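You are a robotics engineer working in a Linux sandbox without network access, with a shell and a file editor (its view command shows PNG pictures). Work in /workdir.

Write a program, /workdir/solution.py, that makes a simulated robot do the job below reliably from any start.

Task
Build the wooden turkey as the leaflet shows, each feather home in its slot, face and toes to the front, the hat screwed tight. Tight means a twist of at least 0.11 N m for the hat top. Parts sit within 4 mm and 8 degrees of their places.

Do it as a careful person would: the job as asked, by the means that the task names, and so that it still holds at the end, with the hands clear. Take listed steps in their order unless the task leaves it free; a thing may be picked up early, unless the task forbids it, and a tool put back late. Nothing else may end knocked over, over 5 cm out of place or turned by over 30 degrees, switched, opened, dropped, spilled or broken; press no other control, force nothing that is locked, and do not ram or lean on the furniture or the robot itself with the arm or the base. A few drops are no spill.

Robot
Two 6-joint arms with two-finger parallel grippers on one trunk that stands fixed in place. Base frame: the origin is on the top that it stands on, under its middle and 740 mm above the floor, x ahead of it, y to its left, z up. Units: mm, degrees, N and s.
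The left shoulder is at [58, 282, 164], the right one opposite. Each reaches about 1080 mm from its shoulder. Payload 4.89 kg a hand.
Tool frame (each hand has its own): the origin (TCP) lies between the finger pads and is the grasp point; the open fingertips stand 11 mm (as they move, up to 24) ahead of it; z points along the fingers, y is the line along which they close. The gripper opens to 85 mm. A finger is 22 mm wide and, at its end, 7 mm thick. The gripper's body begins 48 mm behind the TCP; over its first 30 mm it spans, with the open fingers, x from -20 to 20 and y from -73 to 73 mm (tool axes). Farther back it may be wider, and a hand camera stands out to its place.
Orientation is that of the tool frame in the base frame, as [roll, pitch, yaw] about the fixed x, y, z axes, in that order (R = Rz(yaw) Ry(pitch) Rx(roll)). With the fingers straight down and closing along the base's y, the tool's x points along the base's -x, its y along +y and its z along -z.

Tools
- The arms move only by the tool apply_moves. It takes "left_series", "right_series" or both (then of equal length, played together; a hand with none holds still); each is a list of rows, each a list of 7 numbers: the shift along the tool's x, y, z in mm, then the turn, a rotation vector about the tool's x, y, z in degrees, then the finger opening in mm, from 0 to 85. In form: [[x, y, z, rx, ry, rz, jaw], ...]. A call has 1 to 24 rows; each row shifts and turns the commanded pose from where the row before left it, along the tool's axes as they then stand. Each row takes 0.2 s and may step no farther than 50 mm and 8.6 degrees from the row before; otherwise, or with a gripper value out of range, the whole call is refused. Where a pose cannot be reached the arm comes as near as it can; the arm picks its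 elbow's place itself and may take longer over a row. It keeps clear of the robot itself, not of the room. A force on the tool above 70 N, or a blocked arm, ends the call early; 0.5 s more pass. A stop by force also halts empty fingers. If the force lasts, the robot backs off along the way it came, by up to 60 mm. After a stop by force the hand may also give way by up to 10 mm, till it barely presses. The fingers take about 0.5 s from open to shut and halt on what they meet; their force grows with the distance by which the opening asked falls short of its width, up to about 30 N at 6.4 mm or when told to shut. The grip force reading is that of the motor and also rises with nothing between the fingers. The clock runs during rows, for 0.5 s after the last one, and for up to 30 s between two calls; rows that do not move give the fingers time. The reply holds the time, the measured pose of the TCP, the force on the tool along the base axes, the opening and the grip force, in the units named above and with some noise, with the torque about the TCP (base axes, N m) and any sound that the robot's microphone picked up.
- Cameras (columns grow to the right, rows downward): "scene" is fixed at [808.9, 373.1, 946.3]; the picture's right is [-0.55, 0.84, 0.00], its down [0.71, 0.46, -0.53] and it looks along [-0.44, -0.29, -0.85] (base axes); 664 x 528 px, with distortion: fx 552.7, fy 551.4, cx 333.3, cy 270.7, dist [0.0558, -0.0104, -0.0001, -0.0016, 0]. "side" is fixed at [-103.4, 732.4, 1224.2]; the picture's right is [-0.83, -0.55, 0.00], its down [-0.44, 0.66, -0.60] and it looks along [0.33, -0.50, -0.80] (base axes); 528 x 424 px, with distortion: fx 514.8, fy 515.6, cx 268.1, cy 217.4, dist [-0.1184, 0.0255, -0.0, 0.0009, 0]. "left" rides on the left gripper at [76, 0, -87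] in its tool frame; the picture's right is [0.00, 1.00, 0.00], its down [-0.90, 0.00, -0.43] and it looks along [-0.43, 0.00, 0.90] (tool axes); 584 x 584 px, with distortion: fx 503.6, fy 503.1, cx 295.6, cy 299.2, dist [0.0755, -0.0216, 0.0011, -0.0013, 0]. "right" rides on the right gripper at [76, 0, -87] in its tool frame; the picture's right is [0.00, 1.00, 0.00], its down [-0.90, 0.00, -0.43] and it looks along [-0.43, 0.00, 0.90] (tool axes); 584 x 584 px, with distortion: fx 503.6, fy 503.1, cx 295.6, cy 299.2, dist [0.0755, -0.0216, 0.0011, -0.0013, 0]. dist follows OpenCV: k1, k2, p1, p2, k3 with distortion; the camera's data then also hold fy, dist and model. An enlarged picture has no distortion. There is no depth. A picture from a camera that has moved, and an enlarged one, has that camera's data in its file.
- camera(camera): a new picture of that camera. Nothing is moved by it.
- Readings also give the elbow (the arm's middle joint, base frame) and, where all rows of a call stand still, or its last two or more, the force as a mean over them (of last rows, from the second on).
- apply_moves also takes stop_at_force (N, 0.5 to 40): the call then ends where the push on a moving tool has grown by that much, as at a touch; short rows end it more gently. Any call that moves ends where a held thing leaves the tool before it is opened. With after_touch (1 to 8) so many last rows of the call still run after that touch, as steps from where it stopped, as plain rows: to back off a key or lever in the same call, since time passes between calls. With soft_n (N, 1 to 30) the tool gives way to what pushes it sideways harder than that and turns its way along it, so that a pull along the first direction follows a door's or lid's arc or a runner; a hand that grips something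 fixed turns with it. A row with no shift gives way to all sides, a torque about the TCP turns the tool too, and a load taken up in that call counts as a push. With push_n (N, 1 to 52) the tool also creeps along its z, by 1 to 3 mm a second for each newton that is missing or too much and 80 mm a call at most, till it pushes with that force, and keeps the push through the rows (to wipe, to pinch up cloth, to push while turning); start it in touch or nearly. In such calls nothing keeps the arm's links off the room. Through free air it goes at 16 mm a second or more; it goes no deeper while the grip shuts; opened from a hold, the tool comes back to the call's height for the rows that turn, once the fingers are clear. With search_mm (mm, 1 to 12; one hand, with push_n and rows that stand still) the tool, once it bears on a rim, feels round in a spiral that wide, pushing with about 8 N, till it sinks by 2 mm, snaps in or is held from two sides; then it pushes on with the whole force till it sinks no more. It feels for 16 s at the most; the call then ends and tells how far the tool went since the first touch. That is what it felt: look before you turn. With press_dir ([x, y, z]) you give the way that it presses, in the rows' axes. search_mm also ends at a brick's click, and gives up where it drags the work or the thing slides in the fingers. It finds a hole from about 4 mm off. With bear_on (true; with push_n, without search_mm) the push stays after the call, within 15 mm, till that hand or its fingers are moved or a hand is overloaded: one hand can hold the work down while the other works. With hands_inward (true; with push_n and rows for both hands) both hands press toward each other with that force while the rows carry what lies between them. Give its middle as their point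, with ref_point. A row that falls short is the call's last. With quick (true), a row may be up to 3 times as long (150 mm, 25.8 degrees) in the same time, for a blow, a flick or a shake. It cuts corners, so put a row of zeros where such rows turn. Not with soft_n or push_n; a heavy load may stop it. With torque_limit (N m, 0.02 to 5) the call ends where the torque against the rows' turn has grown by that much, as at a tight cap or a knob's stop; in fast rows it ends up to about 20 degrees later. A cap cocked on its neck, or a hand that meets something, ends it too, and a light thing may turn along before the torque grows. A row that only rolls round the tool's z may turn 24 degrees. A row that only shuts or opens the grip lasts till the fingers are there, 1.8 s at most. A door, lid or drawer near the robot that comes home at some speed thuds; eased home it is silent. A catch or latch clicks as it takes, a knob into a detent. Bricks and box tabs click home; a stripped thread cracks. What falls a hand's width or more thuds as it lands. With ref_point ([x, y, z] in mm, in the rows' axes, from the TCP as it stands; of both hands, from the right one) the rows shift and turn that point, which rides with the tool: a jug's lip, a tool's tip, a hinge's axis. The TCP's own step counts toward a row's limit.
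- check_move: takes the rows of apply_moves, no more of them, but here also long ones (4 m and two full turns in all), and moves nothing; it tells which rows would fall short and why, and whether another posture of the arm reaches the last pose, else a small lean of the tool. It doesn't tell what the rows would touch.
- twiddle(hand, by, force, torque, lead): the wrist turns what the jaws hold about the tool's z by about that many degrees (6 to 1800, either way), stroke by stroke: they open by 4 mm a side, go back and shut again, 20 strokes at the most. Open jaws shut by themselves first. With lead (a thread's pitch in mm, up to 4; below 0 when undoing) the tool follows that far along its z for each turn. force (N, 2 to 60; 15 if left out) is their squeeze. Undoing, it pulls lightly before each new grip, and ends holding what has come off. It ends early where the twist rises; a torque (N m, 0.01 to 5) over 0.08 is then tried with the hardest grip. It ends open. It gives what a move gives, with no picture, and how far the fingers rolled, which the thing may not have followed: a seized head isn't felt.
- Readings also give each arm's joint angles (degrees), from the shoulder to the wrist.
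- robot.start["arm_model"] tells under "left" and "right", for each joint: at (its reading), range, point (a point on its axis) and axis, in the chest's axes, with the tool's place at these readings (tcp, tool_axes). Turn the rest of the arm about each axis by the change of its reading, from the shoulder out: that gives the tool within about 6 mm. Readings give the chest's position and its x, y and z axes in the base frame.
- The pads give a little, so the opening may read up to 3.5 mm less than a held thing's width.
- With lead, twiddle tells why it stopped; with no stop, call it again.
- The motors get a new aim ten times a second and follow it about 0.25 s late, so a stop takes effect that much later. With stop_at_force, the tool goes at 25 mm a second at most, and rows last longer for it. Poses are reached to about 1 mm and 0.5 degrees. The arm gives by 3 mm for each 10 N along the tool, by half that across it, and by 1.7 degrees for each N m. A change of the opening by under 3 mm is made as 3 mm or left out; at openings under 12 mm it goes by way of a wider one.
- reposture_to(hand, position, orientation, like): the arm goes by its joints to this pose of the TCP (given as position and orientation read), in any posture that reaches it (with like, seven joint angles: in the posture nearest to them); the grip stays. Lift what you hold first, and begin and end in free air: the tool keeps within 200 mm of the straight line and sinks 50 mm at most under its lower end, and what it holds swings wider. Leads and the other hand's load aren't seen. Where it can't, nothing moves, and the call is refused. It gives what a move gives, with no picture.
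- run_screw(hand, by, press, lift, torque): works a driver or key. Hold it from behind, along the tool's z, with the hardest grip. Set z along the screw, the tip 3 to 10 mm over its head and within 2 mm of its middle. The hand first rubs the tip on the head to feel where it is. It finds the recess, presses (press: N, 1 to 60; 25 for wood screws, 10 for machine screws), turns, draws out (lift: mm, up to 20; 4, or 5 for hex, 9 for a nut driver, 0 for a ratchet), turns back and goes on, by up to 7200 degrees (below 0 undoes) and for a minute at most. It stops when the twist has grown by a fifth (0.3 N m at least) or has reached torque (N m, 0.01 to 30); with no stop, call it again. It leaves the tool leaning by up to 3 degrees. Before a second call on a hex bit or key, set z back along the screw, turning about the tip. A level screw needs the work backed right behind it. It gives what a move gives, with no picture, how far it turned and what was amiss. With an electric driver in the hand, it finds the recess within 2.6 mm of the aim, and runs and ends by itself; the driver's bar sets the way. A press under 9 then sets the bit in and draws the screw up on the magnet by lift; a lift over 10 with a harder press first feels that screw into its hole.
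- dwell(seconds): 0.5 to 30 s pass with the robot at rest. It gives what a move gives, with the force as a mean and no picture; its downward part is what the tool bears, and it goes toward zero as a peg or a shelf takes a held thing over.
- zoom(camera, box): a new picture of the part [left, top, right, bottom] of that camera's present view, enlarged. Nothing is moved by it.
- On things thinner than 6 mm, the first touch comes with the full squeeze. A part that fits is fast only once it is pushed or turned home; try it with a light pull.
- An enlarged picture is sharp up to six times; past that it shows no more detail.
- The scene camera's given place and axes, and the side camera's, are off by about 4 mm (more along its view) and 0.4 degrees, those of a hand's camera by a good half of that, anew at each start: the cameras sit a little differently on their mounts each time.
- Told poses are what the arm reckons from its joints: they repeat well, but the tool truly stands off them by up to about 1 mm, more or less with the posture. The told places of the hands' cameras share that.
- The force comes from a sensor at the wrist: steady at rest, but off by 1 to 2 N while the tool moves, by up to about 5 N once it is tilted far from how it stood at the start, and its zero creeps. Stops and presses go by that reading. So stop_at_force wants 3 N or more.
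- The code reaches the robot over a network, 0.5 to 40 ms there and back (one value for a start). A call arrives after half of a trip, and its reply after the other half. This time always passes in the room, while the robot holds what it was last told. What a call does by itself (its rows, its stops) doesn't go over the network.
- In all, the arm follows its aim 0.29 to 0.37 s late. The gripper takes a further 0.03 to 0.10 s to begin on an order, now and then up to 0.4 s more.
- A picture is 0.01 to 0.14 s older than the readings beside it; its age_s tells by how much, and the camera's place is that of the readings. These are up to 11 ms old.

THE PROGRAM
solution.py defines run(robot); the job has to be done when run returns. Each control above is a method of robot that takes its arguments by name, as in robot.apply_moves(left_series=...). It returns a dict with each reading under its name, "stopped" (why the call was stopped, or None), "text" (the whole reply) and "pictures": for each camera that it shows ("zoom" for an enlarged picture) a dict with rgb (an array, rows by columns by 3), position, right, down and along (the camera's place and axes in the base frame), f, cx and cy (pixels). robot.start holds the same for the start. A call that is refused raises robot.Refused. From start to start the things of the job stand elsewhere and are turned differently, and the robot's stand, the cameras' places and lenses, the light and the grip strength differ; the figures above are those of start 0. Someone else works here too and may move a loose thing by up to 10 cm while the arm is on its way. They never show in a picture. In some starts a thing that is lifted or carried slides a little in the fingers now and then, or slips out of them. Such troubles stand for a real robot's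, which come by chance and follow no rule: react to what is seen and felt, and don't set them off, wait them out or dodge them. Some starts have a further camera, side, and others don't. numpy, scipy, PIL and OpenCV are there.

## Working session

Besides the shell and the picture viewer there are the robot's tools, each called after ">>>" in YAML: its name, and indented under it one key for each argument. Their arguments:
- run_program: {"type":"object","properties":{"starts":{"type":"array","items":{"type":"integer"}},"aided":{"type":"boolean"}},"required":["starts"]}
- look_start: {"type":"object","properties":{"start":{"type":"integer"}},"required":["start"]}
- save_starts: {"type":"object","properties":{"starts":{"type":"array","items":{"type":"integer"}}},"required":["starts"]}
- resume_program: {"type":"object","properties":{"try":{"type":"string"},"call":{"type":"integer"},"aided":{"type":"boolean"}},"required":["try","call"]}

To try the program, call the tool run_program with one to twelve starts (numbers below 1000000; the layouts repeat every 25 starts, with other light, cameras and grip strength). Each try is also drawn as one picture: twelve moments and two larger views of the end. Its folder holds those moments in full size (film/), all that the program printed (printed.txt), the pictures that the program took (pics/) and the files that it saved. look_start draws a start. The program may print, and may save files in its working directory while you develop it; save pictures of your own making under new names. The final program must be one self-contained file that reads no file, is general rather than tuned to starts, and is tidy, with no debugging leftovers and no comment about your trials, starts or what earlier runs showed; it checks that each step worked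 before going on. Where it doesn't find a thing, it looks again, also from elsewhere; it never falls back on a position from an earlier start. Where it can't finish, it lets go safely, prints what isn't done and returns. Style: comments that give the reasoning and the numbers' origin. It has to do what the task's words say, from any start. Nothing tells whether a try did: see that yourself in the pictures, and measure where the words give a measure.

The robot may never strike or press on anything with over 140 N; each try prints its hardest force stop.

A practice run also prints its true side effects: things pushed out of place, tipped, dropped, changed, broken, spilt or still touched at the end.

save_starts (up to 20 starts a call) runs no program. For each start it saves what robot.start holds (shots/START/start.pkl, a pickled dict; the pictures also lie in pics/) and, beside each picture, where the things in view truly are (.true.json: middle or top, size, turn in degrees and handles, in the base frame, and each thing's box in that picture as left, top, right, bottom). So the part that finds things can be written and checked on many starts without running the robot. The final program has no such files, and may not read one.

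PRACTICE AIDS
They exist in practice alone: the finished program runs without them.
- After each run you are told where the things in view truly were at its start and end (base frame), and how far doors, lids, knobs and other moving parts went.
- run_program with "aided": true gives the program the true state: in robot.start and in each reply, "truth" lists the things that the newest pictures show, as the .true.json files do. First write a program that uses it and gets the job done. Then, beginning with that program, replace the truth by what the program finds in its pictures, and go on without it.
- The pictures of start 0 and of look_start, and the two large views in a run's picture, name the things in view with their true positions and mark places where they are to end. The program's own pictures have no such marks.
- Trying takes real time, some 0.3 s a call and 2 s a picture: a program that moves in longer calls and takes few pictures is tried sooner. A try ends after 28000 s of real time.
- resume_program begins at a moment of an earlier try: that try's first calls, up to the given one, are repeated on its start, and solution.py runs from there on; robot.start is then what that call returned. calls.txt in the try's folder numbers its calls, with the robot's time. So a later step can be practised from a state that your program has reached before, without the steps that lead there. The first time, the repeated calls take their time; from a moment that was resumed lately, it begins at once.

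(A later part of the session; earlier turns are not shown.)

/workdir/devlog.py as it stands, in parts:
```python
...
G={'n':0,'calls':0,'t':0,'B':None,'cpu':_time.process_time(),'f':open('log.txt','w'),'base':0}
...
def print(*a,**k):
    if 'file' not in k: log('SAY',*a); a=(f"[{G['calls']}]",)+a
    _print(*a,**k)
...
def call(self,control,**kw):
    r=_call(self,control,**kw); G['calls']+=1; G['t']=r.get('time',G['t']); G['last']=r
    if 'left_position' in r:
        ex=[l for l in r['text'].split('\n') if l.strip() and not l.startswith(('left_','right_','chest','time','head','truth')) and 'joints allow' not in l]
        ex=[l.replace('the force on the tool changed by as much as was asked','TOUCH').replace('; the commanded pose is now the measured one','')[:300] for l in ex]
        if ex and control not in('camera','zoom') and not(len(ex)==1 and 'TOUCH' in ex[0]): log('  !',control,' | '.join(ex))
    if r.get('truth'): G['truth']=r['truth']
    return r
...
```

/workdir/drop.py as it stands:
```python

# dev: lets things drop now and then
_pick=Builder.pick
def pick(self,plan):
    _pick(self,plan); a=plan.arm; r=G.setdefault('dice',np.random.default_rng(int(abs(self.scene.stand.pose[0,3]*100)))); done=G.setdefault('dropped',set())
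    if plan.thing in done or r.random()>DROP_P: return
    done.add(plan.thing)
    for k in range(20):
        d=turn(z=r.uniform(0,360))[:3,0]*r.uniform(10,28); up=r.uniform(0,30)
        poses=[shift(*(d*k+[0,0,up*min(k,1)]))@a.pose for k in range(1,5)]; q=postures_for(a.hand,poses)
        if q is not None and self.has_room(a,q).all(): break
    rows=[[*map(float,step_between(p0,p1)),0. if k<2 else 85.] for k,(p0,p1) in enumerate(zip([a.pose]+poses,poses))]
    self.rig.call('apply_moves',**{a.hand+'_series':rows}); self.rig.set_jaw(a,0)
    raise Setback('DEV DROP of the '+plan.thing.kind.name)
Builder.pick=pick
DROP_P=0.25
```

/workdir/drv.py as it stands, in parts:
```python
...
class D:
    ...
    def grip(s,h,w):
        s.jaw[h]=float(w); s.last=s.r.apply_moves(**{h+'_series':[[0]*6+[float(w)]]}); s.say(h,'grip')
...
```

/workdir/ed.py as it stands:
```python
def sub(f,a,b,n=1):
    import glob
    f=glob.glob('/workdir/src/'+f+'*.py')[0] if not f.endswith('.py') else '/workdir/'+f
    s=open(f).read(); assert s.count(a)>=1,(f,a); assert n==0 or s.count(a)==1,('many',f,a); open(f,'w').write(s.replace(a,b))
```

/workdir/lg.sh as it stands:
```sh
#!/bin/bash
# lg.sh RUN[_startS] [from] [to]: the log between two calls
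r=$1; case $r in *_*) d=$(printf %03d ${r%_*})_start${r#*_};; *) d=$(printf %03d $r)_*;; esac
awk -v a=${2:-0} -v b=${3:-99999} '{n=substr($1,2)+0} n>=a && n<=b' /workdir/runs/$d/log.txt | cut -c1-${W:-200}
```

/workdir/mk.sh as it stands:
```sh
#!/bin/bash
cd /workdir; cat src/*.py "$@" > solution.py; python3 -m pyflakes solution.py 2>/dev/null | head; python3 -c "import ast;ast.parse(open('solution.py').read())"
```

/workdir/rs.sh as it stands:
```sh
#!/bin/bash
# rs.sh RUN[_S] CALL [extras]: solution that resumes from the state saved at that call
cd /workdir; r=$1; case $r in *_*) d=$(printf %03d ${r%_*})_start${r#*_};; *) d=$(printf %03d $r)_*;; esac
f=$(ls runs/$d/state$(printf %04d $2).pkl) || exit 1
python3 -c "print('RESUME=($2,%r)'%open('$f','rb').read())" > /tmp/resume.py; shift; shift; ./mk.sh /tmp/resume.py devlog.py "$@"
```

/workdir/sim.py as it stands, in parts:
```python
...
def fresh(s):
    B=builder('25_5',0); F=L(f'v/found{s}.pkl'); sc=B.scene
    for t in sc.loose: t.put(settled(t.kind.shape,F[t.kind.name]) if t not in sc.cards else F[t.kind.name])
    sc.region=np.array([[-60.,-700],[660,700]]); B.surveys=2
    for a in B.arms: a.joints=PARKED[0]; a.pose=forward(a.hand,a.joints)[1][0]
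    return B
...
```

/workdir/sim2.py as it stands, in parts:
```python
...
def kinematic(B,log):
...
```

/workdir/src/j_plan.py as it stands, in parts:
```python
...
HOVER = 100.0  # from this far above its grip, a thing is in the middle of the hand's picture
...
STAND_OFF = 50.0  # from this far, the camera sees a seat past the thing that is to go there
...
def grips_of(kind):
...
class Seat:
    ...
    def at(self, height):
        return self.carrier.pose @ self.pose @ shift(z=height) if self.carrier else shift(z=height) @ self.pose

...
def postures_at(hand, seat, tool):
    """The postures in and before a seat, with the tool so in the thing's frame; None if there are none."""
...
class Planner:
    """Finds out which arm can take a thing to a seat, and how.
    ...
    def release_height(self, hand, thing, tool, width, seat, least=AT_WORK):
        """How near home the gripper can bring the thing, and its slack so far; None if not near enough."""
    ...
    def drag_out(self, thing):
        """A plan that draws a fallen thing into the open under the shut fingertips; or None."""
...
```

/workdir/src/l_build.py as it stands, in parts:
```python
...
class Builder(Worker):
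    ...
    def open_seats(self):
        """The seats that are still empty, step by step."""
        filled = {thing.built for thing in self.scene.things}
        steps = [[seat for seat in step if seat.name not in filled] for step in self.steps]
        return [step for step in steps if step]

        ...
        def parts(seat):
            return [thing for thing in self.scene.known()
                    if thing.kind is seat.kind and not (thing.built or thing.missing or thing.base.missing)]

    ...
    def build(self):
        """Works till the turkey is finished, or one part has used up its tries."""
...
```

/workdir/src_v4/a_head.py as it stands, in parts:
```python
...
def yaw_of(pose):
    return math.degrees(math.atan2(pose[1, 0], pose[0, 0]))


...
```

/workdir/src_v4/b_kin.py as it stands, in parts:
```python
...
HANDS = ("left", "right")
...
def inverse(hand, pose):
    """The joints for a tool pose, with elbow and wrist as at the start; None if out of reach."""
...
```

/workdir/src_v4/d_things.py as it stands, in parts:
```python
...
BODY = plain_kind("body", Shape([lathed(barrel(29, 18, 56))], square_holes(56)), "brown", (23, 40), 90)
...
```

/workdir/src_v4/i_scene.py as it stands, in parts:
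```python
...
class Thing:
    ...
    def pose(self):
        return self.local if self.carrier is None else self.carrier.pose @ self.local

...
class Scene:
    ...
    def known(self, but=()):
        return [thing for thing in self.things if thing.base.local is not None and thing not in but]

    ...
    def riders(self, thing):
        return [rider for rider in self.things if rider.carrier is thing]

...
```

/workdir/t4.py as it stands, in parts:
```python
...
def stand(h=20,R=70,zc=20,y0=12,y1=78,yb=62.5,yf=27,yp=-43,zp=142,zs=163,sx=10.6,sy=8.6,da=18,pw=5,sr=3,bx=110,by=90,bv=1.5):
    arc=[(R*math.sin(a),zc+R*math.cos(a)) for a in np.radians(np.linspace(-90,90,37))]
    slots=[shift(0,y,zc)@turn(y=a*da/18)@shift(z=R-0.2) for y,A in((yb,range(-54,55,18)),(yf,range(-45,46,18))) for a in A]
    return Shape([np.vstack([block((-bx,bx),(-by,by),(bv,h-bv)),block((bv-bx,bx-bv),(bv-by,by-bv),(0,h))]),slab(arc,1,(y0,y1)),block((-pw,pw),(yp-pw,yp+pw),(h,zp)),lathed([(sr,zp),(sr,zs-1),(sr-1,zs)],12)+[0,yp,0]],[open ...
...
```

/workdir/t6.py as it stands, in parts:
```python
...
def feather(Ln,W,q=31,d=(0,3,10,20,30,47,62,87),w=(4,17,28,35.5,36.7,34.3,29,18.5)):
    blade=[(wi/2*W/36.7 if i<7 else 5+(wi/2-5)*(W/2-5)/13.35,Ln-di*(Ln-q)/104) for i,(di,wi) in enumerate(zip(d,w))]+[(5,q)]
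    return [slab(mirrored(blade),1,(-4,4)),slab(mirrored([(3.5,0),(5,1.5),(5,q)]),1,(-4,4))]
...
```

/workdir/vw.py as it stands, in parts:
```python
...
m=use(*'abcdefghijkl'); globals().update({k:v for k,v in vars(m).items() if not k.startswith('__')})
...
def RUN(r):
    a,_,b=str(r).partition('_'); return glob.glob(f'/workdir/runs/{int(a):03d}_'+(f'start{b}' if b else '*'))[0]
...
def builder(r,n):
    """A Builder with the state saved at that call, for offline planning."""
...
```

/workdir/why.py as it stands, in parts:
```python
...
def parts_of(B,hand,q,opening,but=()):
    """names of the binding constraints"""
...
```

```bash
cd /workdir && cat > y4.py <<'E'
from sim2 import *
import why
m.PATIENCE=1
B=fresh(5); log=[]; kinematic(B,log)
f=B.fetch
def fetch(pl,step):
    if step[0].kind is BODY: raise KeyboardInterrupt
    return f(pl,step)
B.fetch=fetch
try: B.build()
except KeyboardInterrupt: pass
print(B.scene.stand.pose[:3,3],yaw_of(B.scene.stand.pose),B.scene.parts[BODY].pose[:3,3])
seat=B.open_seats()[0][0]; pl=Planner(B.scene,B.arms); body=B.scene.parts[BODY]
for hand in HANDS:
  for g in grips_of(BODY):
    if g.cost<1.2:
        P=[seat.at(h)@g.tool for h in (seat.spare,seat.entry+STAND_OFF)]; q=[inverse(hand,p) for p in P]
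        if all(x is not None for x in q): print(hand,round(g.cost,1),P[0][:3,2],P[0][:3,0],postures_at(hand,seat,g.tool) is not None,why.parts_of(B,hand,q[0],64),pl.release_height(hand,body,g.tool,58,seat))
E
python3 y4.py 2>&1 | head -60
```

```text
[182.11  50.22   0.  ] -91.6757698525063 [ 234.54 -106.19    0.  ]
left 1.1 [-0.02 -0.71 -0.71] [ 0.02  0.71 -0.71] True {'upper': 3} (np.float64(100.0), np.float64(2.7289782947955246))
left 0.5 [-0.01 -0.5  -0.87] [ 0.03  0.87 -0.5 ] True {} (np.float64(16.0), np.float64(23.999999999999858))
left 0.1 [-0.01 -0.26 -0.97] [ 0.03  0.97 -0.26] True {} (np.float64(48.0), np.float64(23.999999999999872))
left 0.0 [-0. -0. -1.] [ 0.03  1.   -0.  ] True {} (np.float64(52.0), np.float64(23.9999999999998))
left 0.1 [ 0.01  0.26 -0.97] [0.03 0.97 0.26] True {} (np.float64(48.0), np.float64(23.999999999999886))
left 0.5 [ 0.01  0.5  -0.87] [0.03 0.87 0.5 ] True {} (np.float64(44.0), np.float64(23.99999999999991))
left 1.1 [ 0.02  0.71 -0.71] [0.02 0.71 0.71] True {} (np.float64(60.0), np.float64(23.999999999999844))
left 0.5 [ 0.24 -0.44 -0.87] [-0.41  0.76 -0.5 ] True {} (np.float64(40.0), np.float64(16.304881919137898))
left 0.1 [ 0.12 -0.23 -0.97] [-0.46  0.85 -0.26] True {} (np.float64(48.0), np.float64(16.460240660695742))
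left 0.0 [ 0. -0. -1.] [-0.47  0.88 -0.  ] True {} (np.float64(52.0), np.float64(17.08348670974847))
left 0.1 [-0.12  0.23 -0.97] [-0.46  0.85  0.26] True {} (np.float64(48.0), np.float64(16.460240660695806))
left 0.5 [-0.24  0.44 -0.87] [-0.41  0.76  0.5 ] True {} (np.float64(52.0), np.float64(16.60159698893439))
left 1.1 [-0.34  0.62 -0.71] [-0.34  0.62  0.71] True {} (np.float64(68.0), np.float64(16.84987808474808))
left 1.1 [ 0.6  -0.37 -0.71] [-0.6   0.37 -0.71] True {} (np.float64(56.0), np.float64(16.770450079963457))
left 0.5 [ 0.43 -0.26 -0.87] [-0.74  0.45 -0.5 ] True {} (np.float64(44.0), np.float64(16.304881919137934))
left 0.1 [ 0.22 -0.14 -0.97] [-0.82  0.51 -0.26] True {} (np.float64(48.0), np.float64(16.46024066069576))
left 0.0 [ 0. -0. -1.] [-0.85  0.53 -0.  ] True {} (np.float64(52.0), np.float64(17.08348670974863))
left 0.1 [-0.22  0.14 -0.97] [-0.82  0.51  0.26] True {} (np.float64(48.0), np.float64(16.46024066069585))
left 0.5 [-0.43  0.26 -0.87] [-0.74  0.45  0.5 ] True {} (np.float64(56.0), np.float64(16.6015969889343))
left 1.1 [-0.6   0.37 -0.71] [-0.6   0.37  0.71] True {'long yellow feather[-59, 18, -88]': 2} (np.float64(100.0), np.float64(1.9186727961708243))
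left 1.1 [ 0.71 -0.02 -0.71] [-0.71  0.02 -0.71] True {'mast': -11} None
left 0.5 [ 0.5  -0.01 -0.87] [-0.87  0.03 -0.5 ] True {} (np.float64(40.0), np.float64(17.2456102563346))
left 0.1 [ 0.26 -0.01 -0.97] [-0.97  0.03 -0.26] True {} (np.float64(48.0), np.float64(23.999999999999865))
left 0.0 [ 0. -0. -1.] [-1.    0.03 -0.  ] True {} (np.float64(52.0), np.float64(23.999999999999865))
left 0.1 [-0.26  0.01 -0.97] [-0.97  0.03  0.26] True {} (np.float64(48.0), np.float64(23.99999999999985))
left 0.5 [-0.5   0.01 -0.87] [-0.87  0.03  0.5 ] True {} (np.float64(76.0), np.float64(13.612010918914125))
left 1.1 [-0.71  0.02 -0.71] [-0.71  0.02  0.71] True {'long green feather[-56, 14, -84]': 1} None
left 1.1 [ 0.62  0.34 -0.71] [-0.62 -0.34 -0.71] True {'mast': -25} None
left 0.5 [ 0.44  0.24 -0.87] [-0.76 -0.41 -0.5 ] True {} (np.float64(84.0), np.float64(6.423707682824336))
left 0.1 [ 0.23  0.12 -0.97] [-0.85 -0.46 -0.26] True {} (np.float64(48.0), np.float64(16.46024066069566))
left 0.0 [ 0.  0. -1.] [-0.88 -0.47 -0.  ] True {} (np.float64(52.0), np.float64(17.083486709748787))
left 0.1 [-0.23 -0.12 -0.97] [-0.85 -0.46  0.26] True {} (np.float64(48.0), np.float64(16.46024066069579))
left 0.5 [-0.44 -0.24 -0.87] [-0.76 -0.41  0.5 ] True {} (np.float64(52.0), np.float64(16.60159698893424))
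left 1.1 [-0.62 -0.34 -0.71] [-0.62 -0.34  0.71] True {'long yellow feather[-59, -8, -96]': 1} None
left 1.1 [ 0.37  0.6  -0.71] [-0.37 -0.6  -0.71] True {} (np.float64(60.0), np.float64(16.77045007996339))
left 0.5 [ 0.26  0.43 -0.87] [-0.45 -0.74 -0.5 ] True {} (np.float64(40.0), np.float64(16.30488191913804))
left 0.1 [ 0.14  0.22 -0.97] [-0.51 -0.82 -0.26] True {} (np.float64(48.0), np.float64(16.460240660695725))
left 0.0 [ 0.  0. -1.] [-0.53 -0.85 -0.  ] True {} (np.float64(52.0), np.float64(17.0834867097486))
left 0.1 [-0.14 -0.22 -0.97] [-0.51 -0.82  0.26] True {} (np.float64(48.0), np.float64(16.46024066069578))
left 0.5 [-0.26 -0.43 -0.87] [-0.45 -0.74  0.5 ] True {} (np.float64(52.0), np.float64(16.601596988934133))
left 1.1 [-0.37 -0.6  -0.71] [-0.37 -0.6   0.71] True {} (np.float64(68.0), np.float64(16.84987808474796))
left 1.1 [ 0.02  0.71 -0.71] [-0.02 -0.71 -0.71] True {} (np.float64(60.0), np.float64(23.99999999999979))
left 0.5 [ 0.01  0.5  -0.87] [-0.03 -0.87 -0.5 ] True {} (np.float64(44.0), np.float64(23.999999999999915))
left 0.1 [ 0.01  0.26 -0.97] [-0.03 -0.97 -0.26] True {} (np.float64(48.0), np.float64(23.999999999999886))
left 0.0 [ 0.  0. -1.] [-0.03 -1.   -0.  ] True {} (np.float64(52.0), np.float64(23.999999999999844))
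left 0.1 [-0.01 -0.26 -0.97] [-0.03 -0.97  0.26] True {} (np.float64(48.0), np.float64(23.99999999999987))
left 0.5 [-0.01 -0.5  -0.87] [-0.03 -0.87  0.5 ] True {} (np.float64(16.0), np.float64(23.9999999999999))
left 1.1 [-0.02 -0.71 -0.71] [-0.02 -0.71  0.71] True {'upper': 3} (np.float64(100.0), np.float64(2.728978294796036))
left 1.1 [-0.6   0.37 -0.71] [ 0.6  -0.37 -0.71] True {'long orange feather[93, 16, -86]': 2, 'long yellow feather[74, -2, -87]': 0} None
left 0.5 [-0.43  0.26 -0.87] [ 0.74 -0.45 -0.5 ] True {'long yellow feather[90, -2, -79]': 3} (np.float64(100.0), np.float64(2.6396772166098117))
left 0.1 [-0.22  0.14 -0.97] [ 0.82 -0.51 -0.26] True {} (np.float64(60.0), np.float64(16.460240660695803))
left 0.0 [-0.  0. -1.] [ 0.85 -0.53 -0.  ] True {} (np.float64(52.0), np.float64(17.083486709748744))
left 0.1 [ 0.22 -0.14 -0.97] [ 0.82 -0.51  0.26] True {} (np.float64(48.0), np.float64(16.460240660695888))
left 0.5 [ 0.43 -0.26 -0.87] [ 0.74 -0.45  0.5 ] True {} (np.float64(44.0), np.float64(16.601596988934233))
left 1.1 [ 0.6  -0.37 -0.71] [ 0.6  -0.37  0.71] True {} (np.float64(56.0), np.float64(16.849878084748028))
left 1.1 [-0.71  0.02 -0.71] [ 0.71 -0.02 -0.71] True {} (np.float64(96.0), np.float64(6.615415099875358))
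left 0.5 [-0.5   0.01 -0.87] [ 0.87 -0.03 -0.5 ] True {} (np.float64(84.0), np.float64(8.485577786755663))
left 0.1 [-0.26  0.01 -0.97] [ 0.97 -0.03 -0.26] True {} (np.float64(80.0), np.float64(22.36949201142287))
left 0.0 [-0.  0. -1.] [ 1.   -0.03 -0.  ] True {} (np.float64(52.0), np.float64(23.999999999999876))
```

```bash
cd /workdir && python3 - <<'E'
from ed import sub
sub('j_',"""        The shoulders have to swing past the long feathers, which must not hang over the short ones in their
        rack either; and in their slots the short ones leave no choice of grip.\"\"\"""",
"""        The shoulders have to swing past the long feathers, which must not hang over the waiting parts
        either; and in their slots the short feathers leave no choice of grip.\"\"\"""")
sub('j_',"""        for feather in self.scene.riders(self.scene.racks[1]):
            ease = min(ease, np.linalg.norm((fan - feather.middle)[:, :2], axis=1).min() - 22)
""","""        for thing in self.scene.known():
            if thing.carrier is self.scene.racks[1] or thing in self.scene.parts.values():
                away, own = (np.linalg.norm((points - thing.middle)[:, :2], axis=1) for points in (fan, thing.corners))
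                ease = min(ease, away.min() - own.max() - 4)
""")
sub('j_',"""draws a fallen thing into the open""","""draws a thing into the open""")
sub('j_',"""            points = thing.corners + step
""","""            points = np.vstack([thing.corners + step + height * Z for height in (0, HOVER / 2, HOVER)])
""")
sub('l_',"if thing.fallen and (plan := planner.drag_out(thing)):","if not thing.carrier and (plan := planner.drag_out(thing)):")
sub('l_',"Draws a fallen thing over the table","Draws a thing over the table")
E
export OMP_NUM_THREADS=1 OPENBLAS_NUM_THREADS=1; timeout 570 python3 sim2.py 0 43; pkill -f sim2.py
```

```text
1 (501,81;-170) OK 12s rows 1367 slide(47,36)
0 (246,83;-91) OK 12s rows 1450 slide(15,0)
2 (370,-87;13) OK 9s rows 1415 
3 (191,19;-90) OK 11s rows 1495 slide(30,0) relay:short purple
5 (167,65;-92) OK 9s rows 1332 slide(54,-24)
6 (367,-0;96) OK 8s rows 1274 
4 (228,-117;-168) OK 22s rows 1680 slide(15,0) relay:hat
7 (382,145;-95) OK 9s rows 1588 relay:long red show
8 (232,-34;-170) OK 8s rows 1377 
9 (268,79;-85) OK 8s rows 1339 slide(15,0)
10 (289,-29;-90) OK 8s rows 1313 
12 (401,-122;89) OK 9s rows 1426 relay:hat
13 (459,109;-96) OK 7s rows 1419 slide(34,0)
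11 (298,121;-89) OK 20s rows 1332 relay:short purple
15 (401,98;-102) OK 8s rows 1366 slide(15,0)
14 (448,-29;-81) OK 12s rows 1414 slide(34,48)
16 (358,-9;176) OK 9s rows 1485 slide(0,12)
17 (452,-85;87) OK 8s rows 1324 
18 (301,71;-11) OK 9s rows 1293 
19 (308,129;-101) OK 7s rows 1367 
21 (431,40;79) OK 8s rows 1336 
20 (260,-1;1) OK 11s rows 1606 slide(30,-12) relay:hat
22 (290,-74;4) OK 10s rows 1467 slide(15,0)
23 (401,50;-100) OK 9s rows 1336 
24 (277,-17;-180) OK 9s rows 1502 slide(0,12) relay:short blue show
25 (220,-130;-93) OK 18s rows 1591 slide(0,24) relay:feet relay:hat
26 (332,-64;-84) OK 10s rows 1461 relay:short purple relay:short blue
27 (402,-42;-5) OK 9s rows 1408 slide(15,0) relay:hat
28 (455,118;-12) OK 9s rows 1444 slide(62,-12)
30 (245,-10;-88) OK 8s rows 1308 slide(0,-12)
31 (472,-111;89) OK 8s rows 1539 slide(15,0) relay:short cream
29 (182,12;-96) OK 22s rows 1370 
32 (219,30;85) OK 7s rows 1358 
33 (316,29;-6) OK 10s rows 1230 
34 (166,114;-86) OK 9s rows 1404 slide(47,-12)
36 (226,-18;87) OK 7s rows 1457 
35 (280,-2;12) OK 10s rows 1466 slide(0,12)
37 (404,55;-85) OK 8s rows 1294 
38 (330,-60;-87) OK 13s rows 1364 
39 (336,21;175) OK 9s rows 1355 slide(21,0)
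40 (413,64;79) OK 9s rows 1314 
41 (489,85;-171) OK 10s rows 1321 slide(60,36)
42 (428,-7;95) OK 7s rows 1290 
```

```bash
cd /workdir && grep -n "no way yet" runs/028_start1/printed.txt | head -2; grep -n "no way yet" runs/028_start3/printed.txt | head -2; cat > y5.py <<'E'
from why import *
import time
for r in ('28_1','28_3'):
    n=int([l for l in open(RUN(r)+'/printed.txt') if 'no way yet' in l][0].split(']')[0][1:])
    st=sorted(int(f[-8:-4]) for f in glob.glob(RUN(r)+'/state*.pkl')); print(r,n,[s for s in st if n-40<s<n+20])
    s=[s for s in st if s>=n][0]; B=builder(r,s)
    th=[t for t in B.scene.things if t.fallen and not t.built][0]; print(th.kind.name,th.pose[:3,3],th.pose[:3,2])
    t0=time.time(); p=Planner(B.scene,B.arms).drag_out(th); print(time.time()-t0)
    if p: print(p.arm.hand,(p.seat.at(0)-th.pose)[:3,3],th.pose@p.grip.tool,p.grip.point)
E
python3 y5.py
```

```text
14:[571] Trying again: there is no way yet to mount the short purple feather in slot 6.
15:[581] Trying again: there is no way yet to mount the short purple feather in slot 6.
13:[362] Trying again: there is no way yet to mount the long yellow feather in slot 5.
14:[372] Trying again: there is no way yet to mount the long yellow feather in slot 5.
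28_1 571 [546, 571, 581, 590]
short purple feather [ 468.51 -306.23    4.42] [ 0.12  0.99 -0.  ]
0.15157485008239746
left [-25.   43.3   0. ] [[  -1.      0.      0.    470.74]
 [  -0.      1.     -0.   -287.36]
 [   0.      0.     -1.     32.65]
 [   0.      0.      0.      1.  ]] [ 470.74 -287.36    8.42]
28_3 362 [343, 362, 372, 381]
long yellow feather [406.57 183.42   4.01] [1.   0.02 0.  ]
0.1579735279083252
left [ 25.  -43.3   0. ] [[ -0.    -1.    -0.   425.56]
 [ -1.     0.     0.   183.85]
 [ -0.    -0.    -1.    32.51]
 [  0.     0.     0.     1.  ]] [425.56 183.85   8.27]
```

```bash
cd /workdir && cat > stop1.py <<'E'

# dev: stop after N more seats are filled
_adv2=Builder.advance
def advance(self,whim):
    n=sum(map(len,self.open_seats())); G.setdefault('n0',n)
    if n<=G['n0']-STOP_AFTER: return True
    return _adv2(self,whim)
Builder.advance=advance
STOP_AFTER=1
E
./rs.sh 28_1 571 stop1.py
```

```text
(no output)
```

>>> resume_program:
  try: "028_start1"
  call: 571

```text
start 1: the program ran to its end; ended at 1374 s after 115 calls; force stops 0; side effects: none; picture: runs/035_start1/film.png
truly, at the start (base frame, mm): turkey stand middle [505.0, 82.0, 81.0], turned -170.0 degrees; red feather middle [331.0, 230.0, 75.0], turned -87.0 degrees; orange feather middle [322.0, 398.0, 75.0], turned -87.0 degrees; yellow feather middle [391.0, 318.0, 75.0], turned -87.0 degrees; green feather middle [328.0, 286.0, 75.0], turned -87.0 degrees; yellow feather middle [394.0, 262.0, 75.0], turned -87.0 degrees; orange feather middle [325.0, 342.0, 75.0], turned -87.0 degrees; red feather middle [388.0, 374.0, 75.0], turned -87.0 degrees; purple feather middle [391.0, -187.0, 51.0], turned -106.0 degrees; cream feather middle [336.0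, -147.0, 51.0], turned -106.0 degrees; blue feather middle [404.0, -141.0, 51.0], turned -106.0 degrees; blue feather middle [349.0, -101.0, 51.0], turned -106.0 degrees; cream feather middle [378.0, -234.0, 51.0], turned -106.0 degrees; purple feather middle [323.0, -193.0, 51.0], turned -106.0 degrees; orange feet middle [226.0, -10.0, 5.0], turned -148.0 degrees; turkey body middle [128.0, -128.0, 28.0], turned -113.0 degrees
truly, at the end (base frame, mm): turkey stand middle [448.0, 67.0, 81.0], turned -137.0 degrees; red feather middle [422.0, -44.0, 87.0], turned 43.0 degrees; orange feather middle [441.0, -28.0, 113.0], turned -137.0 degrees; yellow feather middle [463.0, -4.0, 129.0], turned -137.0 degrees; green feather middle [490.0, 22.0, 136.0], turned -137.0 degrees; yellow feather middle [518.0, 47.0, 129.0], turned 43.0 degrees; orange feather middle [542.0, 67.0, 113.0], turned -137.0 degrees; red feather middle [559.0, 86.0, 87.0], turned -137.0 degrees; purple feather middle [418.0, 2.0, 84.0], turned 43.0 degrees; cream feather middle [497.0, 77.0, 102.0], turned -137.0 degrees; blue feather middle [477.0, 58.0, 111.0], turned -137.0 degrees; blue feather middle [455.0, 37.0, 111.0], turned -137.0 degrees; cream feather middle [435.0, 18.0, 102.0], turned -137.0 degrees; purple feather middle [514.0, 93.0, 84.0], turned -137.0 degrees; orange feet middle [226.0, -10.0, 5.0], turned -148.0 degrees; turkey body middle [128.0, -128.0, 28.0], turned -113.0 degrees
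[606] Trying again: the right arm did not get through: stopped in row 5 (right hand): the held thing left the tool; the commanded pose is now the measured one.
[684] Not done: feet, body, wings, collar, head, brim, hat.
```

```bash
cd /workdir && W=150 ./lg.sh 35 571 700 | grep -v "follow\|search"
```

```text
[571 0s] LOOK FOR short purple feather
[575 1122s]  FALLEN short purple feather 0.62 (469,-306,-2;175 up-0.00) views 2
[578 1129s]  FALLEN short purple feather 0.55 (469,-306,2;175 up-0.00) views 4
[581 1138s]  FALLEN short purple feather 0.50 (469,-304,2;174 up0.00) views 6
[581 1138s]   looked: missing False (469,-304,4;174 up0.00)
[581 1138s] PICK short purple feather left (469,-304,4;174 up0.00) for None grip cost 0.8 w 0 open 0 cpu 36
[586 1173s]   feel short 7.6 F [0.6 0.2 1. ]
[588 1178s] LOOK FOR short purple feather
[592 1186s]  FALLEN short purple feather 0.62 (433,-337,-2;175 up-0.00) views 2
[595 1192s]  FALLEN short purple feather 0.56 (432,-337,3;174 up-0.00) views 4
[598 1200s]  FALLEN short purple feather 0.50 (433,-335,3;174 up0.00) views 6
[598 1200s]   looked: missing False (433,-335,4;174 up0.00)
[598 1200s] PICK short purple feather right (433,-335,4;174 up0.00) for None grip cost 6.3 w 28.0 open 48 cpu 51
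[604 1220s]   feel short 0.3 F [-0.7 -0.2 -0.7]
[605 1220s]   jaw 0 -> 28.3 twist before 0.01
[606 1222s]   ! apply_moves heard: thud | stopped in row 5 (right hand): the held thing left the tool
[606 1222s] SAY Trying again: the right arm did not get through: stopped in row 5 (right hand): the held thing left the tool; the commanded pose is no
[607 1223s]   jaw 85 -> 85.0 twist before -0.00
[608 1224s] LOOK FOR short purple feather
[611 1228s]  FALLEN short purple feather 0.64 (408,-424,-4;148 up0.00) views 2
[614 1232s]  FALLEN short purple feather 0.58 (407,-423,1;147 up0.00) views 4
[617 1239s]  FALLEN short purple feather 0.42 (408,-424,-1;148 up0.00) views 6
[617 1239s]   looked: missing False (408,-424,4;148 up0.00)
[617 1239s] PICK short purple feather right (408,-424,4;148 up0.00) for None grip cost 11.7 w 28.0 open 35 cpu 82
[622 1270s]   feel short 0.7 F [-0.4 -1.   1.5]
[623 1271s]   jaw 0 -> 28.7 twist before -0.01
[627 1278s]   sight thing 0.44 n110 [-2. -0.  0. -0.  0. -0.] tip 2.0
[630 1279s]   sight thing 0.44 n110 [-0.2 -0.1  0.   0.   0.1  0. ] tip 0.3
[632 1282s]   feel short 3.5 F [-0.5 -0.8  0.1]
[632 1282s]   sink None to 0: -0.8
[633 1283s]   jaw 35 -> 33.6 twist before 0.02
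[634 1285s] LOOK FOR short purple feather
[637 1287s]   looked: missing False (219,-220,4;-45 up0.00)
[637 1287s] PICK short purple feather left (219,-220,4;-45 up0.00) for None grip cost 6.3 w 28.0 open 48 cpu 97
[643 1313s]   feel short 0.4 F [0.7 0.1 0.5]
[644 1315s]   jaw 0 -> 28.7 twist before -0.01
[649 1322s]   sight thing 0.47 n175 [ 1.3 -0.   0.  -0.1  0.   0.2] tip 1.4
[652 1323s]   sight thing 0.48 n175 [-0.4  0.   0.   0.   0.  -0.1] tip 0.4
[654 1326s]   feel short 3.0 F [ 1.3 -0.3  1.1]
[654 1326s]   sink None to 0: -1.0
[655 1327s]   jaw 35 -> 33.6 twist before 0.07
[656 1328s] LOOK FOR short purple feather
[661 1338s]   looked: missing False (15,-216,0;-89)
[661 1338s] PICK short purple feather left (15,-216,0;-89) for short purple feather in slot 6 grip cost 0.5 w 8 open 28 cpu 98
[667 1350s]   feel short 0.9 F [0.5 0.5 0.1]
[668 1350s]   jaw 0 -> 8.0 twist before 0.01
[672 1357s]   sight thing 0.79 n115 [ 0.3 -0.2  0.  -0.5 -0.  -0.2] tip 0.7
[675 1358s]   sight thing 0.79 n113 [ 0.3 -0.2  0.  -0.2  0.  -0.1] tip 0.4
[677 1362s]   feel short 4.8 F [ 0.9 -1.3  0.8]
[677 1362s]   sink short purple feather in slot 6 to 0: 0.8
[678 1362s]   jaw 14 -> 13.6 twist before -0.01
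[681 1364s]   in seat short purple feather 0.65 n107 [ 0.4 -0.1 -2.4 -0.2  2.1  0.1]
[684 1374s] SAY Not done: feet, body, wings, collar, head, brim, hat.
```

```bash
cd /workdir && for f in runs/0*/log.txt; do awk -v f=$f '/PICK/{p=$0; n++; if($0~/ w (28|36)\.0/) e++} /! .*left the tool/{print "   ",f, $1, substr(p,1,120)} END{if(n>8) printf "%s picks %d edge %d\n", f,n,e}' $f; done | sed 's/runs\///; s/\/log.txt//' | awk '/picks/{printf "%s(%s/%s) ",$1,$3,$5; next} {print "\n" $0}'
```

```text
019_start0(19/0) 020_start0(21/1) 021_start0(21/1) 
    022_start2 [596 [588 797s] PICK hat right (462,-464,0;26) for hat grip cost 0.0 w 32 open 52 cpu 94
022_start2(25/0) 
    022_start4 [258 [177 281s] PICK long orange feather right (286,224,23;-104) for long orange feather in slot 6 grip cost 0.3 w 8 open 28 

    022_start6 [332 [325 405s] PICK feet right (153,21,0;-120) for feet grip cost 2.3 w 56.5 open 76 cpu 39
022_start6(22/0) 025_start10(15/0) 025_start4(22/14) 025_start5(12/0) 025_start7(21/1) 025_start8(12/0) 025_start9(10/3) 027_start0(20/0) 027_start2(20/1) 027_start8(20/0) 
    028_start1 [377 [353 581s] PICK short purple feather left (291,-194,4;-71 up-0.00) for None grip cost 5.6 w 28.0 open 48 cpu 133
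028_start1(23/5) 
    028_start11 [107 [100 155s] PICK long orange feather left (408,524,5;125 up0.15) for long orange feather in slot 6 grip cost 1.9 w 8 open
028_start11(29/3) 028_start3(15/1) 029_start26(22/0) 029_start27(21/0) 029_start28(13/0) 029_start29(23/0) 029_start30(22/0) 029_start33(26/0) 029_start36(21/0) 029_start37(25/0) 
    035_start1 [606 [598 1200s] PICK short purple feather right (433,-335,4;174 up0.00) for None grip cost 6.3 w 28.0 open 48 cpu 51
```

```bash
cd /workdir && python3 - <<'E'
from ed import sub
sub('devlog.py',"'joints allow' not in l]","'joints allow' not in l and not l.startswith(('hardest press','stops so far'))]")
E
./mk.sh devlog.py drop.py
```

```text
(no output)
```

>>> run_program:
  starts: [50,52,56,57,59,60]

```text
start 50: the program ran to its end; ended at 1294 s after 686 calls; force stops 0; side effects: none; picture: runs/036_start50/film.png
truly, at the start (base frame, mm): turkey stand middle [245.0, 82.0, 81.0], turned -91.0 degrees; red feather middle [308.0, 331.0, 75.0], turned -107.0 degrees; orange feather middle [356.0, 492.0, 75.0], turned -107.0 degrees; yellow feather middle [393.0, 393.0, 75.0], turned -107.0 degrees; green feather middle [324.0, 385.0, 75.0], turned -107.0 degrees; yellow feather middle [377.0, 340.0, 75.0], turned -107.0 degrees; orange feather middle [340.0, 439.0, 75.0], turned -107.0 degrees; red feather middle [410.0, 447.0, 75.0], turned -107.0 degrees; purple feather middle [377.0, -163.0, 51.0], turned -62.0 degrees; cream feather middle [309.0, -172.0, 51.0], turned -62.0 degrees; blue feather middle [354.0, -121.0, 51.0], turned -62.0 degrees; blue feather middle [286.0, -130.0, 51.0], turned -62.0 degrees; cream feather middle [399.0, -206.0, 51.0], turned -62.0 degrees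; purple feather middle [331.0, -214.0, 51.0], turned -62.0 degrees; orange feet middle [152.0, 276.0, 5.0], turned -6.0 degrees; turkey body middle [36.0, -280.0, 28.0], turned -138.0 degrees
truly, at the end (base frame, mm): turkey stand middle [246.0, 68.0, 81.0], turned -93.0 degrees; red feather middle [305.0, -30.0, 87.0], turned 87.0 degrees; orange feather middle [305.0, -4.0, 113.0], turned 87.0 degrees; yellow feather middle [307.0, 28.0, 129.0], turned -93.0 degrees; green feather middle [309.0, 65.0, 136.0], turned -93.0 degrees; yellow feather middle [310.0, 102.0, 129.0], turned -93.0 degrees; orange feather middle [311.0, 134.0, 113.0], turned -93.0 degrees; red feather middle [313.0, 159.0, 87.0], turned -93.0 degrees; purple feather middle [276.0, 132.0, 84.0], turned 87.0 degrees; cream feather middle [275.0, 109.0, 102.0], turned -93.0 degrees; blue feather middle [272.0, 51.0, 111.0], turned -93.0 degrees; blue feather middle [273.0, 82.0, 111.0], turned -93.0 degrees; cream feather middle [271.0, 24.0, 102.0], turned -93.0 degrees; purple feather middle [270.0, 1.0, 84.0], turned -93.0 degrees; orange feet middle [190.0, 70.0, 25.0], turned -92.0 degrees; turkey body middle [203.0, 69.0, 58.0], turned 180.0 degrees
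[62] Trying again: DEV DROP of the long red feather.
[331] Trying again: DEV DROP of the short blue feather.
[416] Trying again: DEV DROP of the body.
[444] Trying again: the body has shifted in the fingers.
[510] Trying again: DEV DROP of the head.
[566] Trying again: the head did not go in.
[584] Trying again: the stand is not where it was.
[619] Trying again: DEV DROP of the hat.
[686] The turkey is built and its hat is tight.

start 52: the program ran to its end; ended at 757 s after 388 calls; force stops 0; side effects: none; picture: runs/036_start52/film.png
truly, at the start (base frame, mm): turkey stand middle [368.0, -88.0, 81.0], turned 12.0 degrees; red feather middle [310.0, 103.0, 75.0], turned -73.0 degrees; orange feather middle [262.0, 264.0, 75.0], turned -73.0 degrees; yellow feather middle [348.0, 202.0, 75.0], turned -73.0 degrees; green feather middle [294.0, 157.0, 75.0], turned -73.0 degrees; yellow feather middle [364.0, 149.0, 75.0], turned -73.0 degrees; orange feather middle [278.0, 211.0, 75.0], turned -73.0 degrees; red feather middle [332.0, 256.0, 75.0], turned -73.0 degrees; purple feather middle [402.0, -397.0, 51.0], turned -90.0 degrees; cream feather middle [338.0, -373.0, 51.0], turned -90.0 degrees; blue feather middle [402.0, -349.0, 51.0], turned -90.0 degrees; blue feather middle [338.0, -325.0, 51.0], turned -90.0 degrees; cream feather middle [402.0, -445.0, 51.0], turned -90.0 degrees; purple feather middle [338.0, -421.0, 51.0], turned -90.0 degrees; orange feet middle [161.0, -72.0, 5.0], turned 155.0 degrees; turkey body middle [250.0, -430.0, 28.0], turned -121.0 degrees
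truly, at the end (base frame, mm): turkey stand middle [367.0, -73.0, 81.0], turned 12.0 degrees; red feather middle [261.0, -31.0, 87.0], turned 12.0 degrees; orange feather middle [286.0, -26.0, 113.0], turned 12.0 degrees; yellow feather middle [317.0, -20.0, 129.0], turned 12.0 degrees; green feather middle [166.0, 181.0, 4.0], turned -82.0 degrees; yellow feather middle [460.0, 175.0, 4.0], turned 76.0 degrees; orange feather middle [606.0, -95.0, 4.0], turned -135.0 degrees; red feather middle [446.0, 8.0, 87.0], turned -168.0 degrees; purple feather middle [402.0, -397.0, 51.0], turned -90.0 degrees; cream feather middle [338.0, -373.0, 51.0], turned -90.0 degrees; blue feather middle [402.0, -349.0, 51.0], turned -90.0 degrees; blue feather middle [338.0, -325.0, 51.0], turned -90.0 degrees; cream feather middle [402.0, -445.0, 51.0], turned -90.0 degrees; purple feather middle [338.0, -421.0, 51.0], turned -90.0 degrees; orange feet middle [161.0, -72.0, 5.0], turned 155.0 degrees; turkey body middle [250.0, -430.0, 28.0], turned -121.0 degrees
[86] Trying again: DEV DROP of the long orange feather.
[127] Trying again: DEV DROP of the long yellow feather.
[166] Trying again: DEV DROP of the long green feather.
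[179] Trying again: the left arm finds no free way.
[180] Trying again: the left arm finds no free way.
[181] Trying again: the left arm finds no free way.
[388] Not done: long orange feather in slot 6, long yellow feather in slot 5, long green feather in slot 4, short purple feather in slot 1, short purple feather in slot 6, short cream feather in slot 2, short cream feather in slot 5, short blue feather in slot 3, short blue feather in slot 4, feet, body, wings, collar, head, brim, hat.

start 56: the program ran to its end; ended at 1027 s after 601 calls; force stops 0; side effects: none; picture: runs/036_start56/film.png
truly, at the start (base frame, mm): turkey stand middle [367.0, -1.0, 81.0], turned 96.0 degrees; red feather middle [331.0, 165.0, 75.0], turned -95.0 degrees; orange feather middle [347.0, 332.0, 75.0], turned -95.0 degrees; yellow feather middle [403.0, 242.0, 75.0], turned -95.0 degrees; green feather middle [337.0, 221.0, 75.0], turned -95.0 degrees; yellow feather middle [398.0, 187.0, 75.0], turned -95.0 degrees; orange feather middle [342.0, 276.0, 75.0], turned -95.0 degrees; red feather middle [408.0, 298.0, 75.0], turned -95.0 degrees; purple feather middle [332.0, -238.0, 51.0], turned -74.0 degrees; cream feather middle [264.0, -232.0, 51.0], turned -74.0 degrees; blue feather middle [319.0, -192.0, 51.0], turned -74.0 degrees; blue feather middle [251.0, -186.0, 51.0], turned -74.0 degrees; cream feather middle [345.0, -284.0, 51.0], turned -74.0 degrees; purple feather middle [277.0, -279.0, 51.0], turned -74.0 degrees; orange feet middle [142.0, 27.0, 5.0], turned -120.0 degrees; turkey body middle [36.0, -200.0, 28.0], turned -126.0 degrees
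truly, at the end (base frame, mm): turkey stand middle [368.0, -2.0, 81.0], turned 93.0 degrees; red feather middle [311.0, -100.0, 87.0], turned 93.0 degrees; orange feather middle [300.0, 63.0, 113.0], turned -87.0 degrees; yellow feather middle [302.0, 31.0, 129.0], turned -87.0 degrees; green feather middle [306.0, -6.0, 136.0], turned -87.0 degrees; yellow feather middle [307.0, -43.0, 129.0], turned -87.0 degrees; orange feather middle [309.0, -75.0, 113.0], turned -87.0 degrees; red feather middle [300.0, 88.0, 87.0], turned -87.0 degrees; purple feather middle [345.0, -70.0, 84.0], turned -87.0 degrees; cream feather middle [344.0, -46.0, 102.0], turned -87.0 degrees; blue feather middle [342.0, -19.0, 111.0], turned -87.0 degrees; blue feather middle [340.0, 11.0, 111.0], turned -87.0 degrees; cream feather middle [338.0, 39.0, 102.0], turned -87.0 degrees; purple feather middle [337.0, 62.0, 84.0], turned -87.0 degrees; orange feet middle [424.0, 1.0, 25.0], turned 93.0 degrees; turkey body middle [411.0, 0.0, 58.0], turned 91.0 degrees
[159] Trying again: DEV DROP of the long green feather.
[222] Trying again: the long green feather did not go in.
[236] Trying again: the long green feather did not go in.
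[400] Trying again: DEV DROP of the body.
[459] Trying again: the collar has been moved.
[512] Trying again: DEV DROP of the brim.
[601] The turkey is built and its hat is tight.

start 57: the program ran to its end; ended at 396 s after 238 calls; force stops 0; side effects: none; picture: runs/036_start57/film.png
truly, at the start (base frame, mm): turkey stand middle [383.0, 145.0, 81.0], turned -95.0 degrees; red feather middle [286.0, 352.0, 75.0], turned -58.0 degrees; orange feather middle [197.0, 495.0, 75.0], turned -58.0 degrees; yellow feather middle [296.0, 457.0, 75.0], turned -58.0 degrees; green feather middle [256.0, 399.0, 75.0], turned -58.0 degrees; yellow feather middle [325.0, 409.0, 75.0], turned -58.0 degrees; orange feather middle [227.0, 447.0, 75.0], turned -58.0 degrees; red feather middle [266.0, 505.0, 75.0], turned -58.0 degrees; purple feather middle [241.0, -106.0, 51.0], turned -103.0 degrees; cream feather middle [184.0, -69.0, 51.0], turned -103.0 degrees; blue feather middle [252.0, -59.0, 51.0], turned -103.0 degrees; blue feather middle [195.0, -22.0, 51.0], turned -103.0 degrees; cream feather middle [230.0, -153.0, 51.0], turned -103.0 degrees; purple feather middle [173.0, -115.0, 51.0], turned -103.0 degrees; orange feet middle [174.0, 97.0, 5.0], turned 91.0 degrees; turkey body middle [300.0, -230.0, 28.0], turned 171.0 degrees
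truly, at the end (base frame, mm): turkey stand middle [383.0, 145.0, 81.0], turned -95.0 degrees; red feather middle [454.0, 233.0, 87.0], turned -95.0 degrees; orange feather middle [188.0, 318.0, 4.0], turned 0.0 degrees; yellow feather middle [442.0, 102.0, 129.0], turned 85.0 degrees; green feather middle [446.0, 138.0, 136.0], turned -95.0 degrees; yellow feather middle [450.0, 176.0, 129.0], turned -95.0 degrees; orange feather middle [452.0, 208.0, 113.0], turned -95.0 degrees; red feather middle [438.0, 45.0, 87.0], turned -95.0 degrees; purple feather middle [241.0, -106.0, 51.0], turned -103.0 degrees; cream feather middle [184.0, -69.0, 51.0], turned -103.0 degrees; blue feather middle [252.0, -59.0, 51.0], turned -103.0 degrees; blue feather middle [195.0, -22.0, 51.0], turned -103.0 degrees; cream feather middle [230.0, -153.0, 51.0], turned -103.0 degrees; purple feather middle [173.0, -115.0, 51.0], turned -103.0 degrees; orange feet middle [174.0, 97.0, 5.0], turned 91.0 degrees; turkey body middle [300.0, -230.0, 28.0], turned 171.0 degrees
[91] Trying again: DEV DROP of the long orange feather.
[187] Trying again: the long orange feather has been moved.
[191] Trying again: the long orange feather has been moved.
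[195] Trying again: the long orange feather has been moved.
[199] Trying again: the long orange feather has been moved.
[203] Trying again: the long orange feather has been moved.
[207] Trying again: the long orange feather has been moved.
[211] Trying again: the long orange feather has been moved.
[215] Trying again: the long orange feather has been moved.
[219] Trying again: the long orange feather has been moved.
[223] Trying again: the long orange feather has been moved.
[227] Trying again: the long orange feather has been moved.
[231] Trying again: the long orange feather has been moved.
[235] Trying again: the long orange feather has been moved.
[238] Not done: long orange feather in slot 6, short purple feather in slot 1, short purple feather in slot 6, short cream feather in slot 2, short cream feather in slot 5, short blue feather in slot 3, short blue feather in slot 4, feet, body, wings, collar, head, brim, hat.

start 59: the program ran to its end; ended at 2933 s after 1090 calls; force stops 0; side effects: turkey head on the floor; picture: runs/036_start59/film.png
truly, at the start (base frame, mm): turkey stand middle [267.0, 78.0, 81.0], turned -85.0 degrees; red feather middle [419.0, 232.0, 75.0], turned -86.0 degrees; orange feather middle [409.0, 400.0, 75.0], turned -86.0 degrees; yellow feather middle [478.0, 320.0, 75.0], turned -86.0 degrees; green feather middle [416.0, 288.0, 75.0], turned -86.0 degrees; yellow feather middle [482.0, 264.0, 75.0], turned -86.0 degrees; orange feather middle [412.0, 344.0, 75.0], turned -86.0 degrees; red feather middle [474.0, 376.0, 75.0], turned -86.0 degrees; purple feather middle [378.0, -244.0, 51.0], turned -96.0 degrees; cream feather middle [317.0, -214.0, 51.0], turned -96.0 degrees; blue feather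 middle [383.0, -196.0, 51.0], turned -96.0 degrees; blue feather middle [322.0, -166.0, 51.0], turned -96.0 degrees; cream feather middle [373.0, -292.0, 51.0], turned -96.0 degrees; purple feather middle [312.0, -261.0, 51.0], turned -96.0 degrees; orange feet middle [439.0, 4.0, 5.0], turned 92.0 degrees; turkey body middle [209.0, -167.0, 28.0], turned -95.0 degrees
truly, at the end (base frame, mm): turkey stand middle [244.0, 78.0, 81.0], turned -89.0 degrees; red feather middle [308.0, -15.0, 87.0], turned 91.0 degrees; orange feather middle [307.0, 149.0, 113.0], turned -89.0 degrees; yellow feather middle [306.0, 117.0, 129.0], turned -89.0 degrees; green feather middle [307.0, 79.0, 136.0], turned -89.0 degrees; yellow feather middle [308.0, 42.0, 129.0], turned -89.0 degrees; orange feather middle [309.0, 10.0, 113.0], turned 91.0 degrees; red feather middle [305.0, 174.0, 87.0], turned -89.0 degrees; purple feather middle [270.0, 145.0, 84.0], turned -89.0 degrees; cream feather middle [271.0, 36.0, 102.0], turned -89.0 degrees; blue feather middle [271.0, 63.0, 111.0], turned -89.0 degrees; blue feather middle [271.0, 94.0, 111.0], turned -89.0 degrees; cream feather middle [270.0, 121.0, 102.0], turned -89.0 degrees; purple feather middle [272.0, 13.0, 84.0], turned -89.0 degrees; orange feet middle [187.0, 77.0, 25.0], turned 91.0 degrees; turkey body middle [201.0, 78.0, 58.0], turned 0.0 degrees
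[103] Trying again: DEV DROP of the long orange feather.
[245] Trying again: DEV DROP of the short cream feather.
[350] Trying again: DEV DROP of the feet.
[392] Trying again: DEV DROP of the body.
[437] Trying again: the stand is not where it was.
[453] Trying again: the body did not go in.
[467] Trying again: the body did not go in.
[481] Trying again: the body did not go in.
[550] Trying again: DEV DROP of the collar.
[560] Trying again: the right arm finds no free way.
[604] Trying again: DEV DROP of the head.
[641] Trying again: there is no way yet to mount the head.
[674] Trying again: there is no way yet to mount the head.
[712] Trying again: there is no way yet to mount the head.
[746] Trying again: there is no way yet to mount the head.
[774] Trying again: the right arm finds no free way.
[808] Trying again: there is no way yet to mount the head.
[845] Trying again: there is no way yet to mount the head.
[882] Trying again: there is no way yet to mount the head.
[922] Trying again: there is no way yet to mount the head.
[956] Trying again: the right arm finds no free way.
[990] Trying again: there is no way yet to mount the head.
[1036] Trying again: there is no way yet to mount the head.
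[1088] Trying again: there is no way yet to mount the head.
[1090] Not done: head, brim, hat.

start 60: the program ran to its end; ended at 470 s after 278 calls; force stops 0; side effects: none; picture: runs/036_start60/film.png
truly, at the start (base frame, mm): turkey stand middle [290.0, -30.0, 81.0], turned -90.0 degrees; red feather middle [334.0, 164.0, 75.0], turned -111.0 degrees; orange feather middle [394.0, 321.0, 75.0], turned -111.0 degrees; yellow feather middle [424.0, 219.0, 75.0], turned -111.0 degrees; green feather middle [354.0, 216.0, 75.0], turned -111.0 degrees; yellow feather middle [403.0, 167.0, 75.0], turned -111.0 degrees; orange feather middle [374.0, 268.0, 75.0], turned -111.0 degrees; red feather middle [444.0, 271.0, 75.0], turned -111.0 degrees; purple feather middle [403.0, -282.0, 51.0], turned -78.0 degrees; cream feather middle [336.0, -272.0, 51.0], turned -78.0 degrees; blue feather middle [394.0, -235.0, 51.0], turned -78.0 degrees; blue feather middle [326.0, -225.0, 51.0], turned -78.0 degrees; cream feather middle [413.0, -329.0, 51.0], turned -78.0 degrees; purple feather middle [346.0, -319.0, 51.0], turned -78.0 degrees; orange feet middle [277.0, -454.0, 5.0], turned -89.0 degrees; turkey body middle [493.0, -24.0, 28.0], turned -10.0 degrees
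truly, at the end (base frame, mm): turkey stand middle [290.0, -31.0, 81.0], turned -90.0 degrees; red feather middle [353.0, 64.0, 87.0], turned 90.0 degrees; orange feather middle [353.0, 38.0, 113.0], turned -90.0 degrees; yellow feather middle [259.0, 288.0, 4.0], turned -177.0 degrees; green feather middle [353.0, -31.0, 136.0], turned -90.0 degrees; yellow feather middle [354.0, 6.0, 129.0], turned -90.0 degrees; orange feather middle [353.0, -100.0, 113.0], turned -90.0 degrees; red feather middle [353.0, -125.0, 87.0], turned 90.0 degrees; purple feather middle [403.0, -282.0, 51.0], turned -78.0 degrees; cream feather middle [336.0, -272.0, 51.0], turned -78.0 degrees; blue feather middle [394.0, -235.0, 51.0], turned -78.0 degrees; blue feather middle [326.0, -225.0, 51.0], turned -78.0 degrees; cream feather middle [413.0, -329.0, 51.0], turned -78.0 degrees; purple feather middle [346.0, -319.0, 51.0], turned -78.0 degrees; orange feet middle [277.0, -454.0, 5.0], turned -89.0 degrees; turkey body middle [493.0, -24.0, 28.0], turned -10.0 degrees
[72] Trying again: DEV DROP of the long orange feather.
[130] Trying again: DEV DROP of the long yellow feather.
[164] Trying again: the collar is not where it was.
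[232] Trying again: the long yellow feather has been moved.
[236] Trying again: the long yellow feather has been moved.
[239] Trying again: the long yellow feather has been moved.
[242] Trying again: the long yellow feather has been moved.
[245] Trying again: the long yellow feather has been moved.
[248] Trying again: the long yellow feather has been moved.
[253] Trying again: the long yellow feather has been moved.
[257] Trying again: the long yellow feather has been moved.
[260] Trying again: the long yellow feather has been moved.
[263] Trying again: the long yellow feather has been moved.
[266] Trying again: the long yellow feather has been moved.
[271] Trying again: the long yellow feather has been moved.
[275] Trying again: the long yellow feather has been moved.
[278] Not done: long yellow feather in slot 5, short purple feather in slot 1, short purple feather in slot 6, short cream feather in slot 2, short cream feather in slot 5, short blue feather in slot 3, short blue feather in slot 4, feet, body, wings, collar, head, brim, hat.
```

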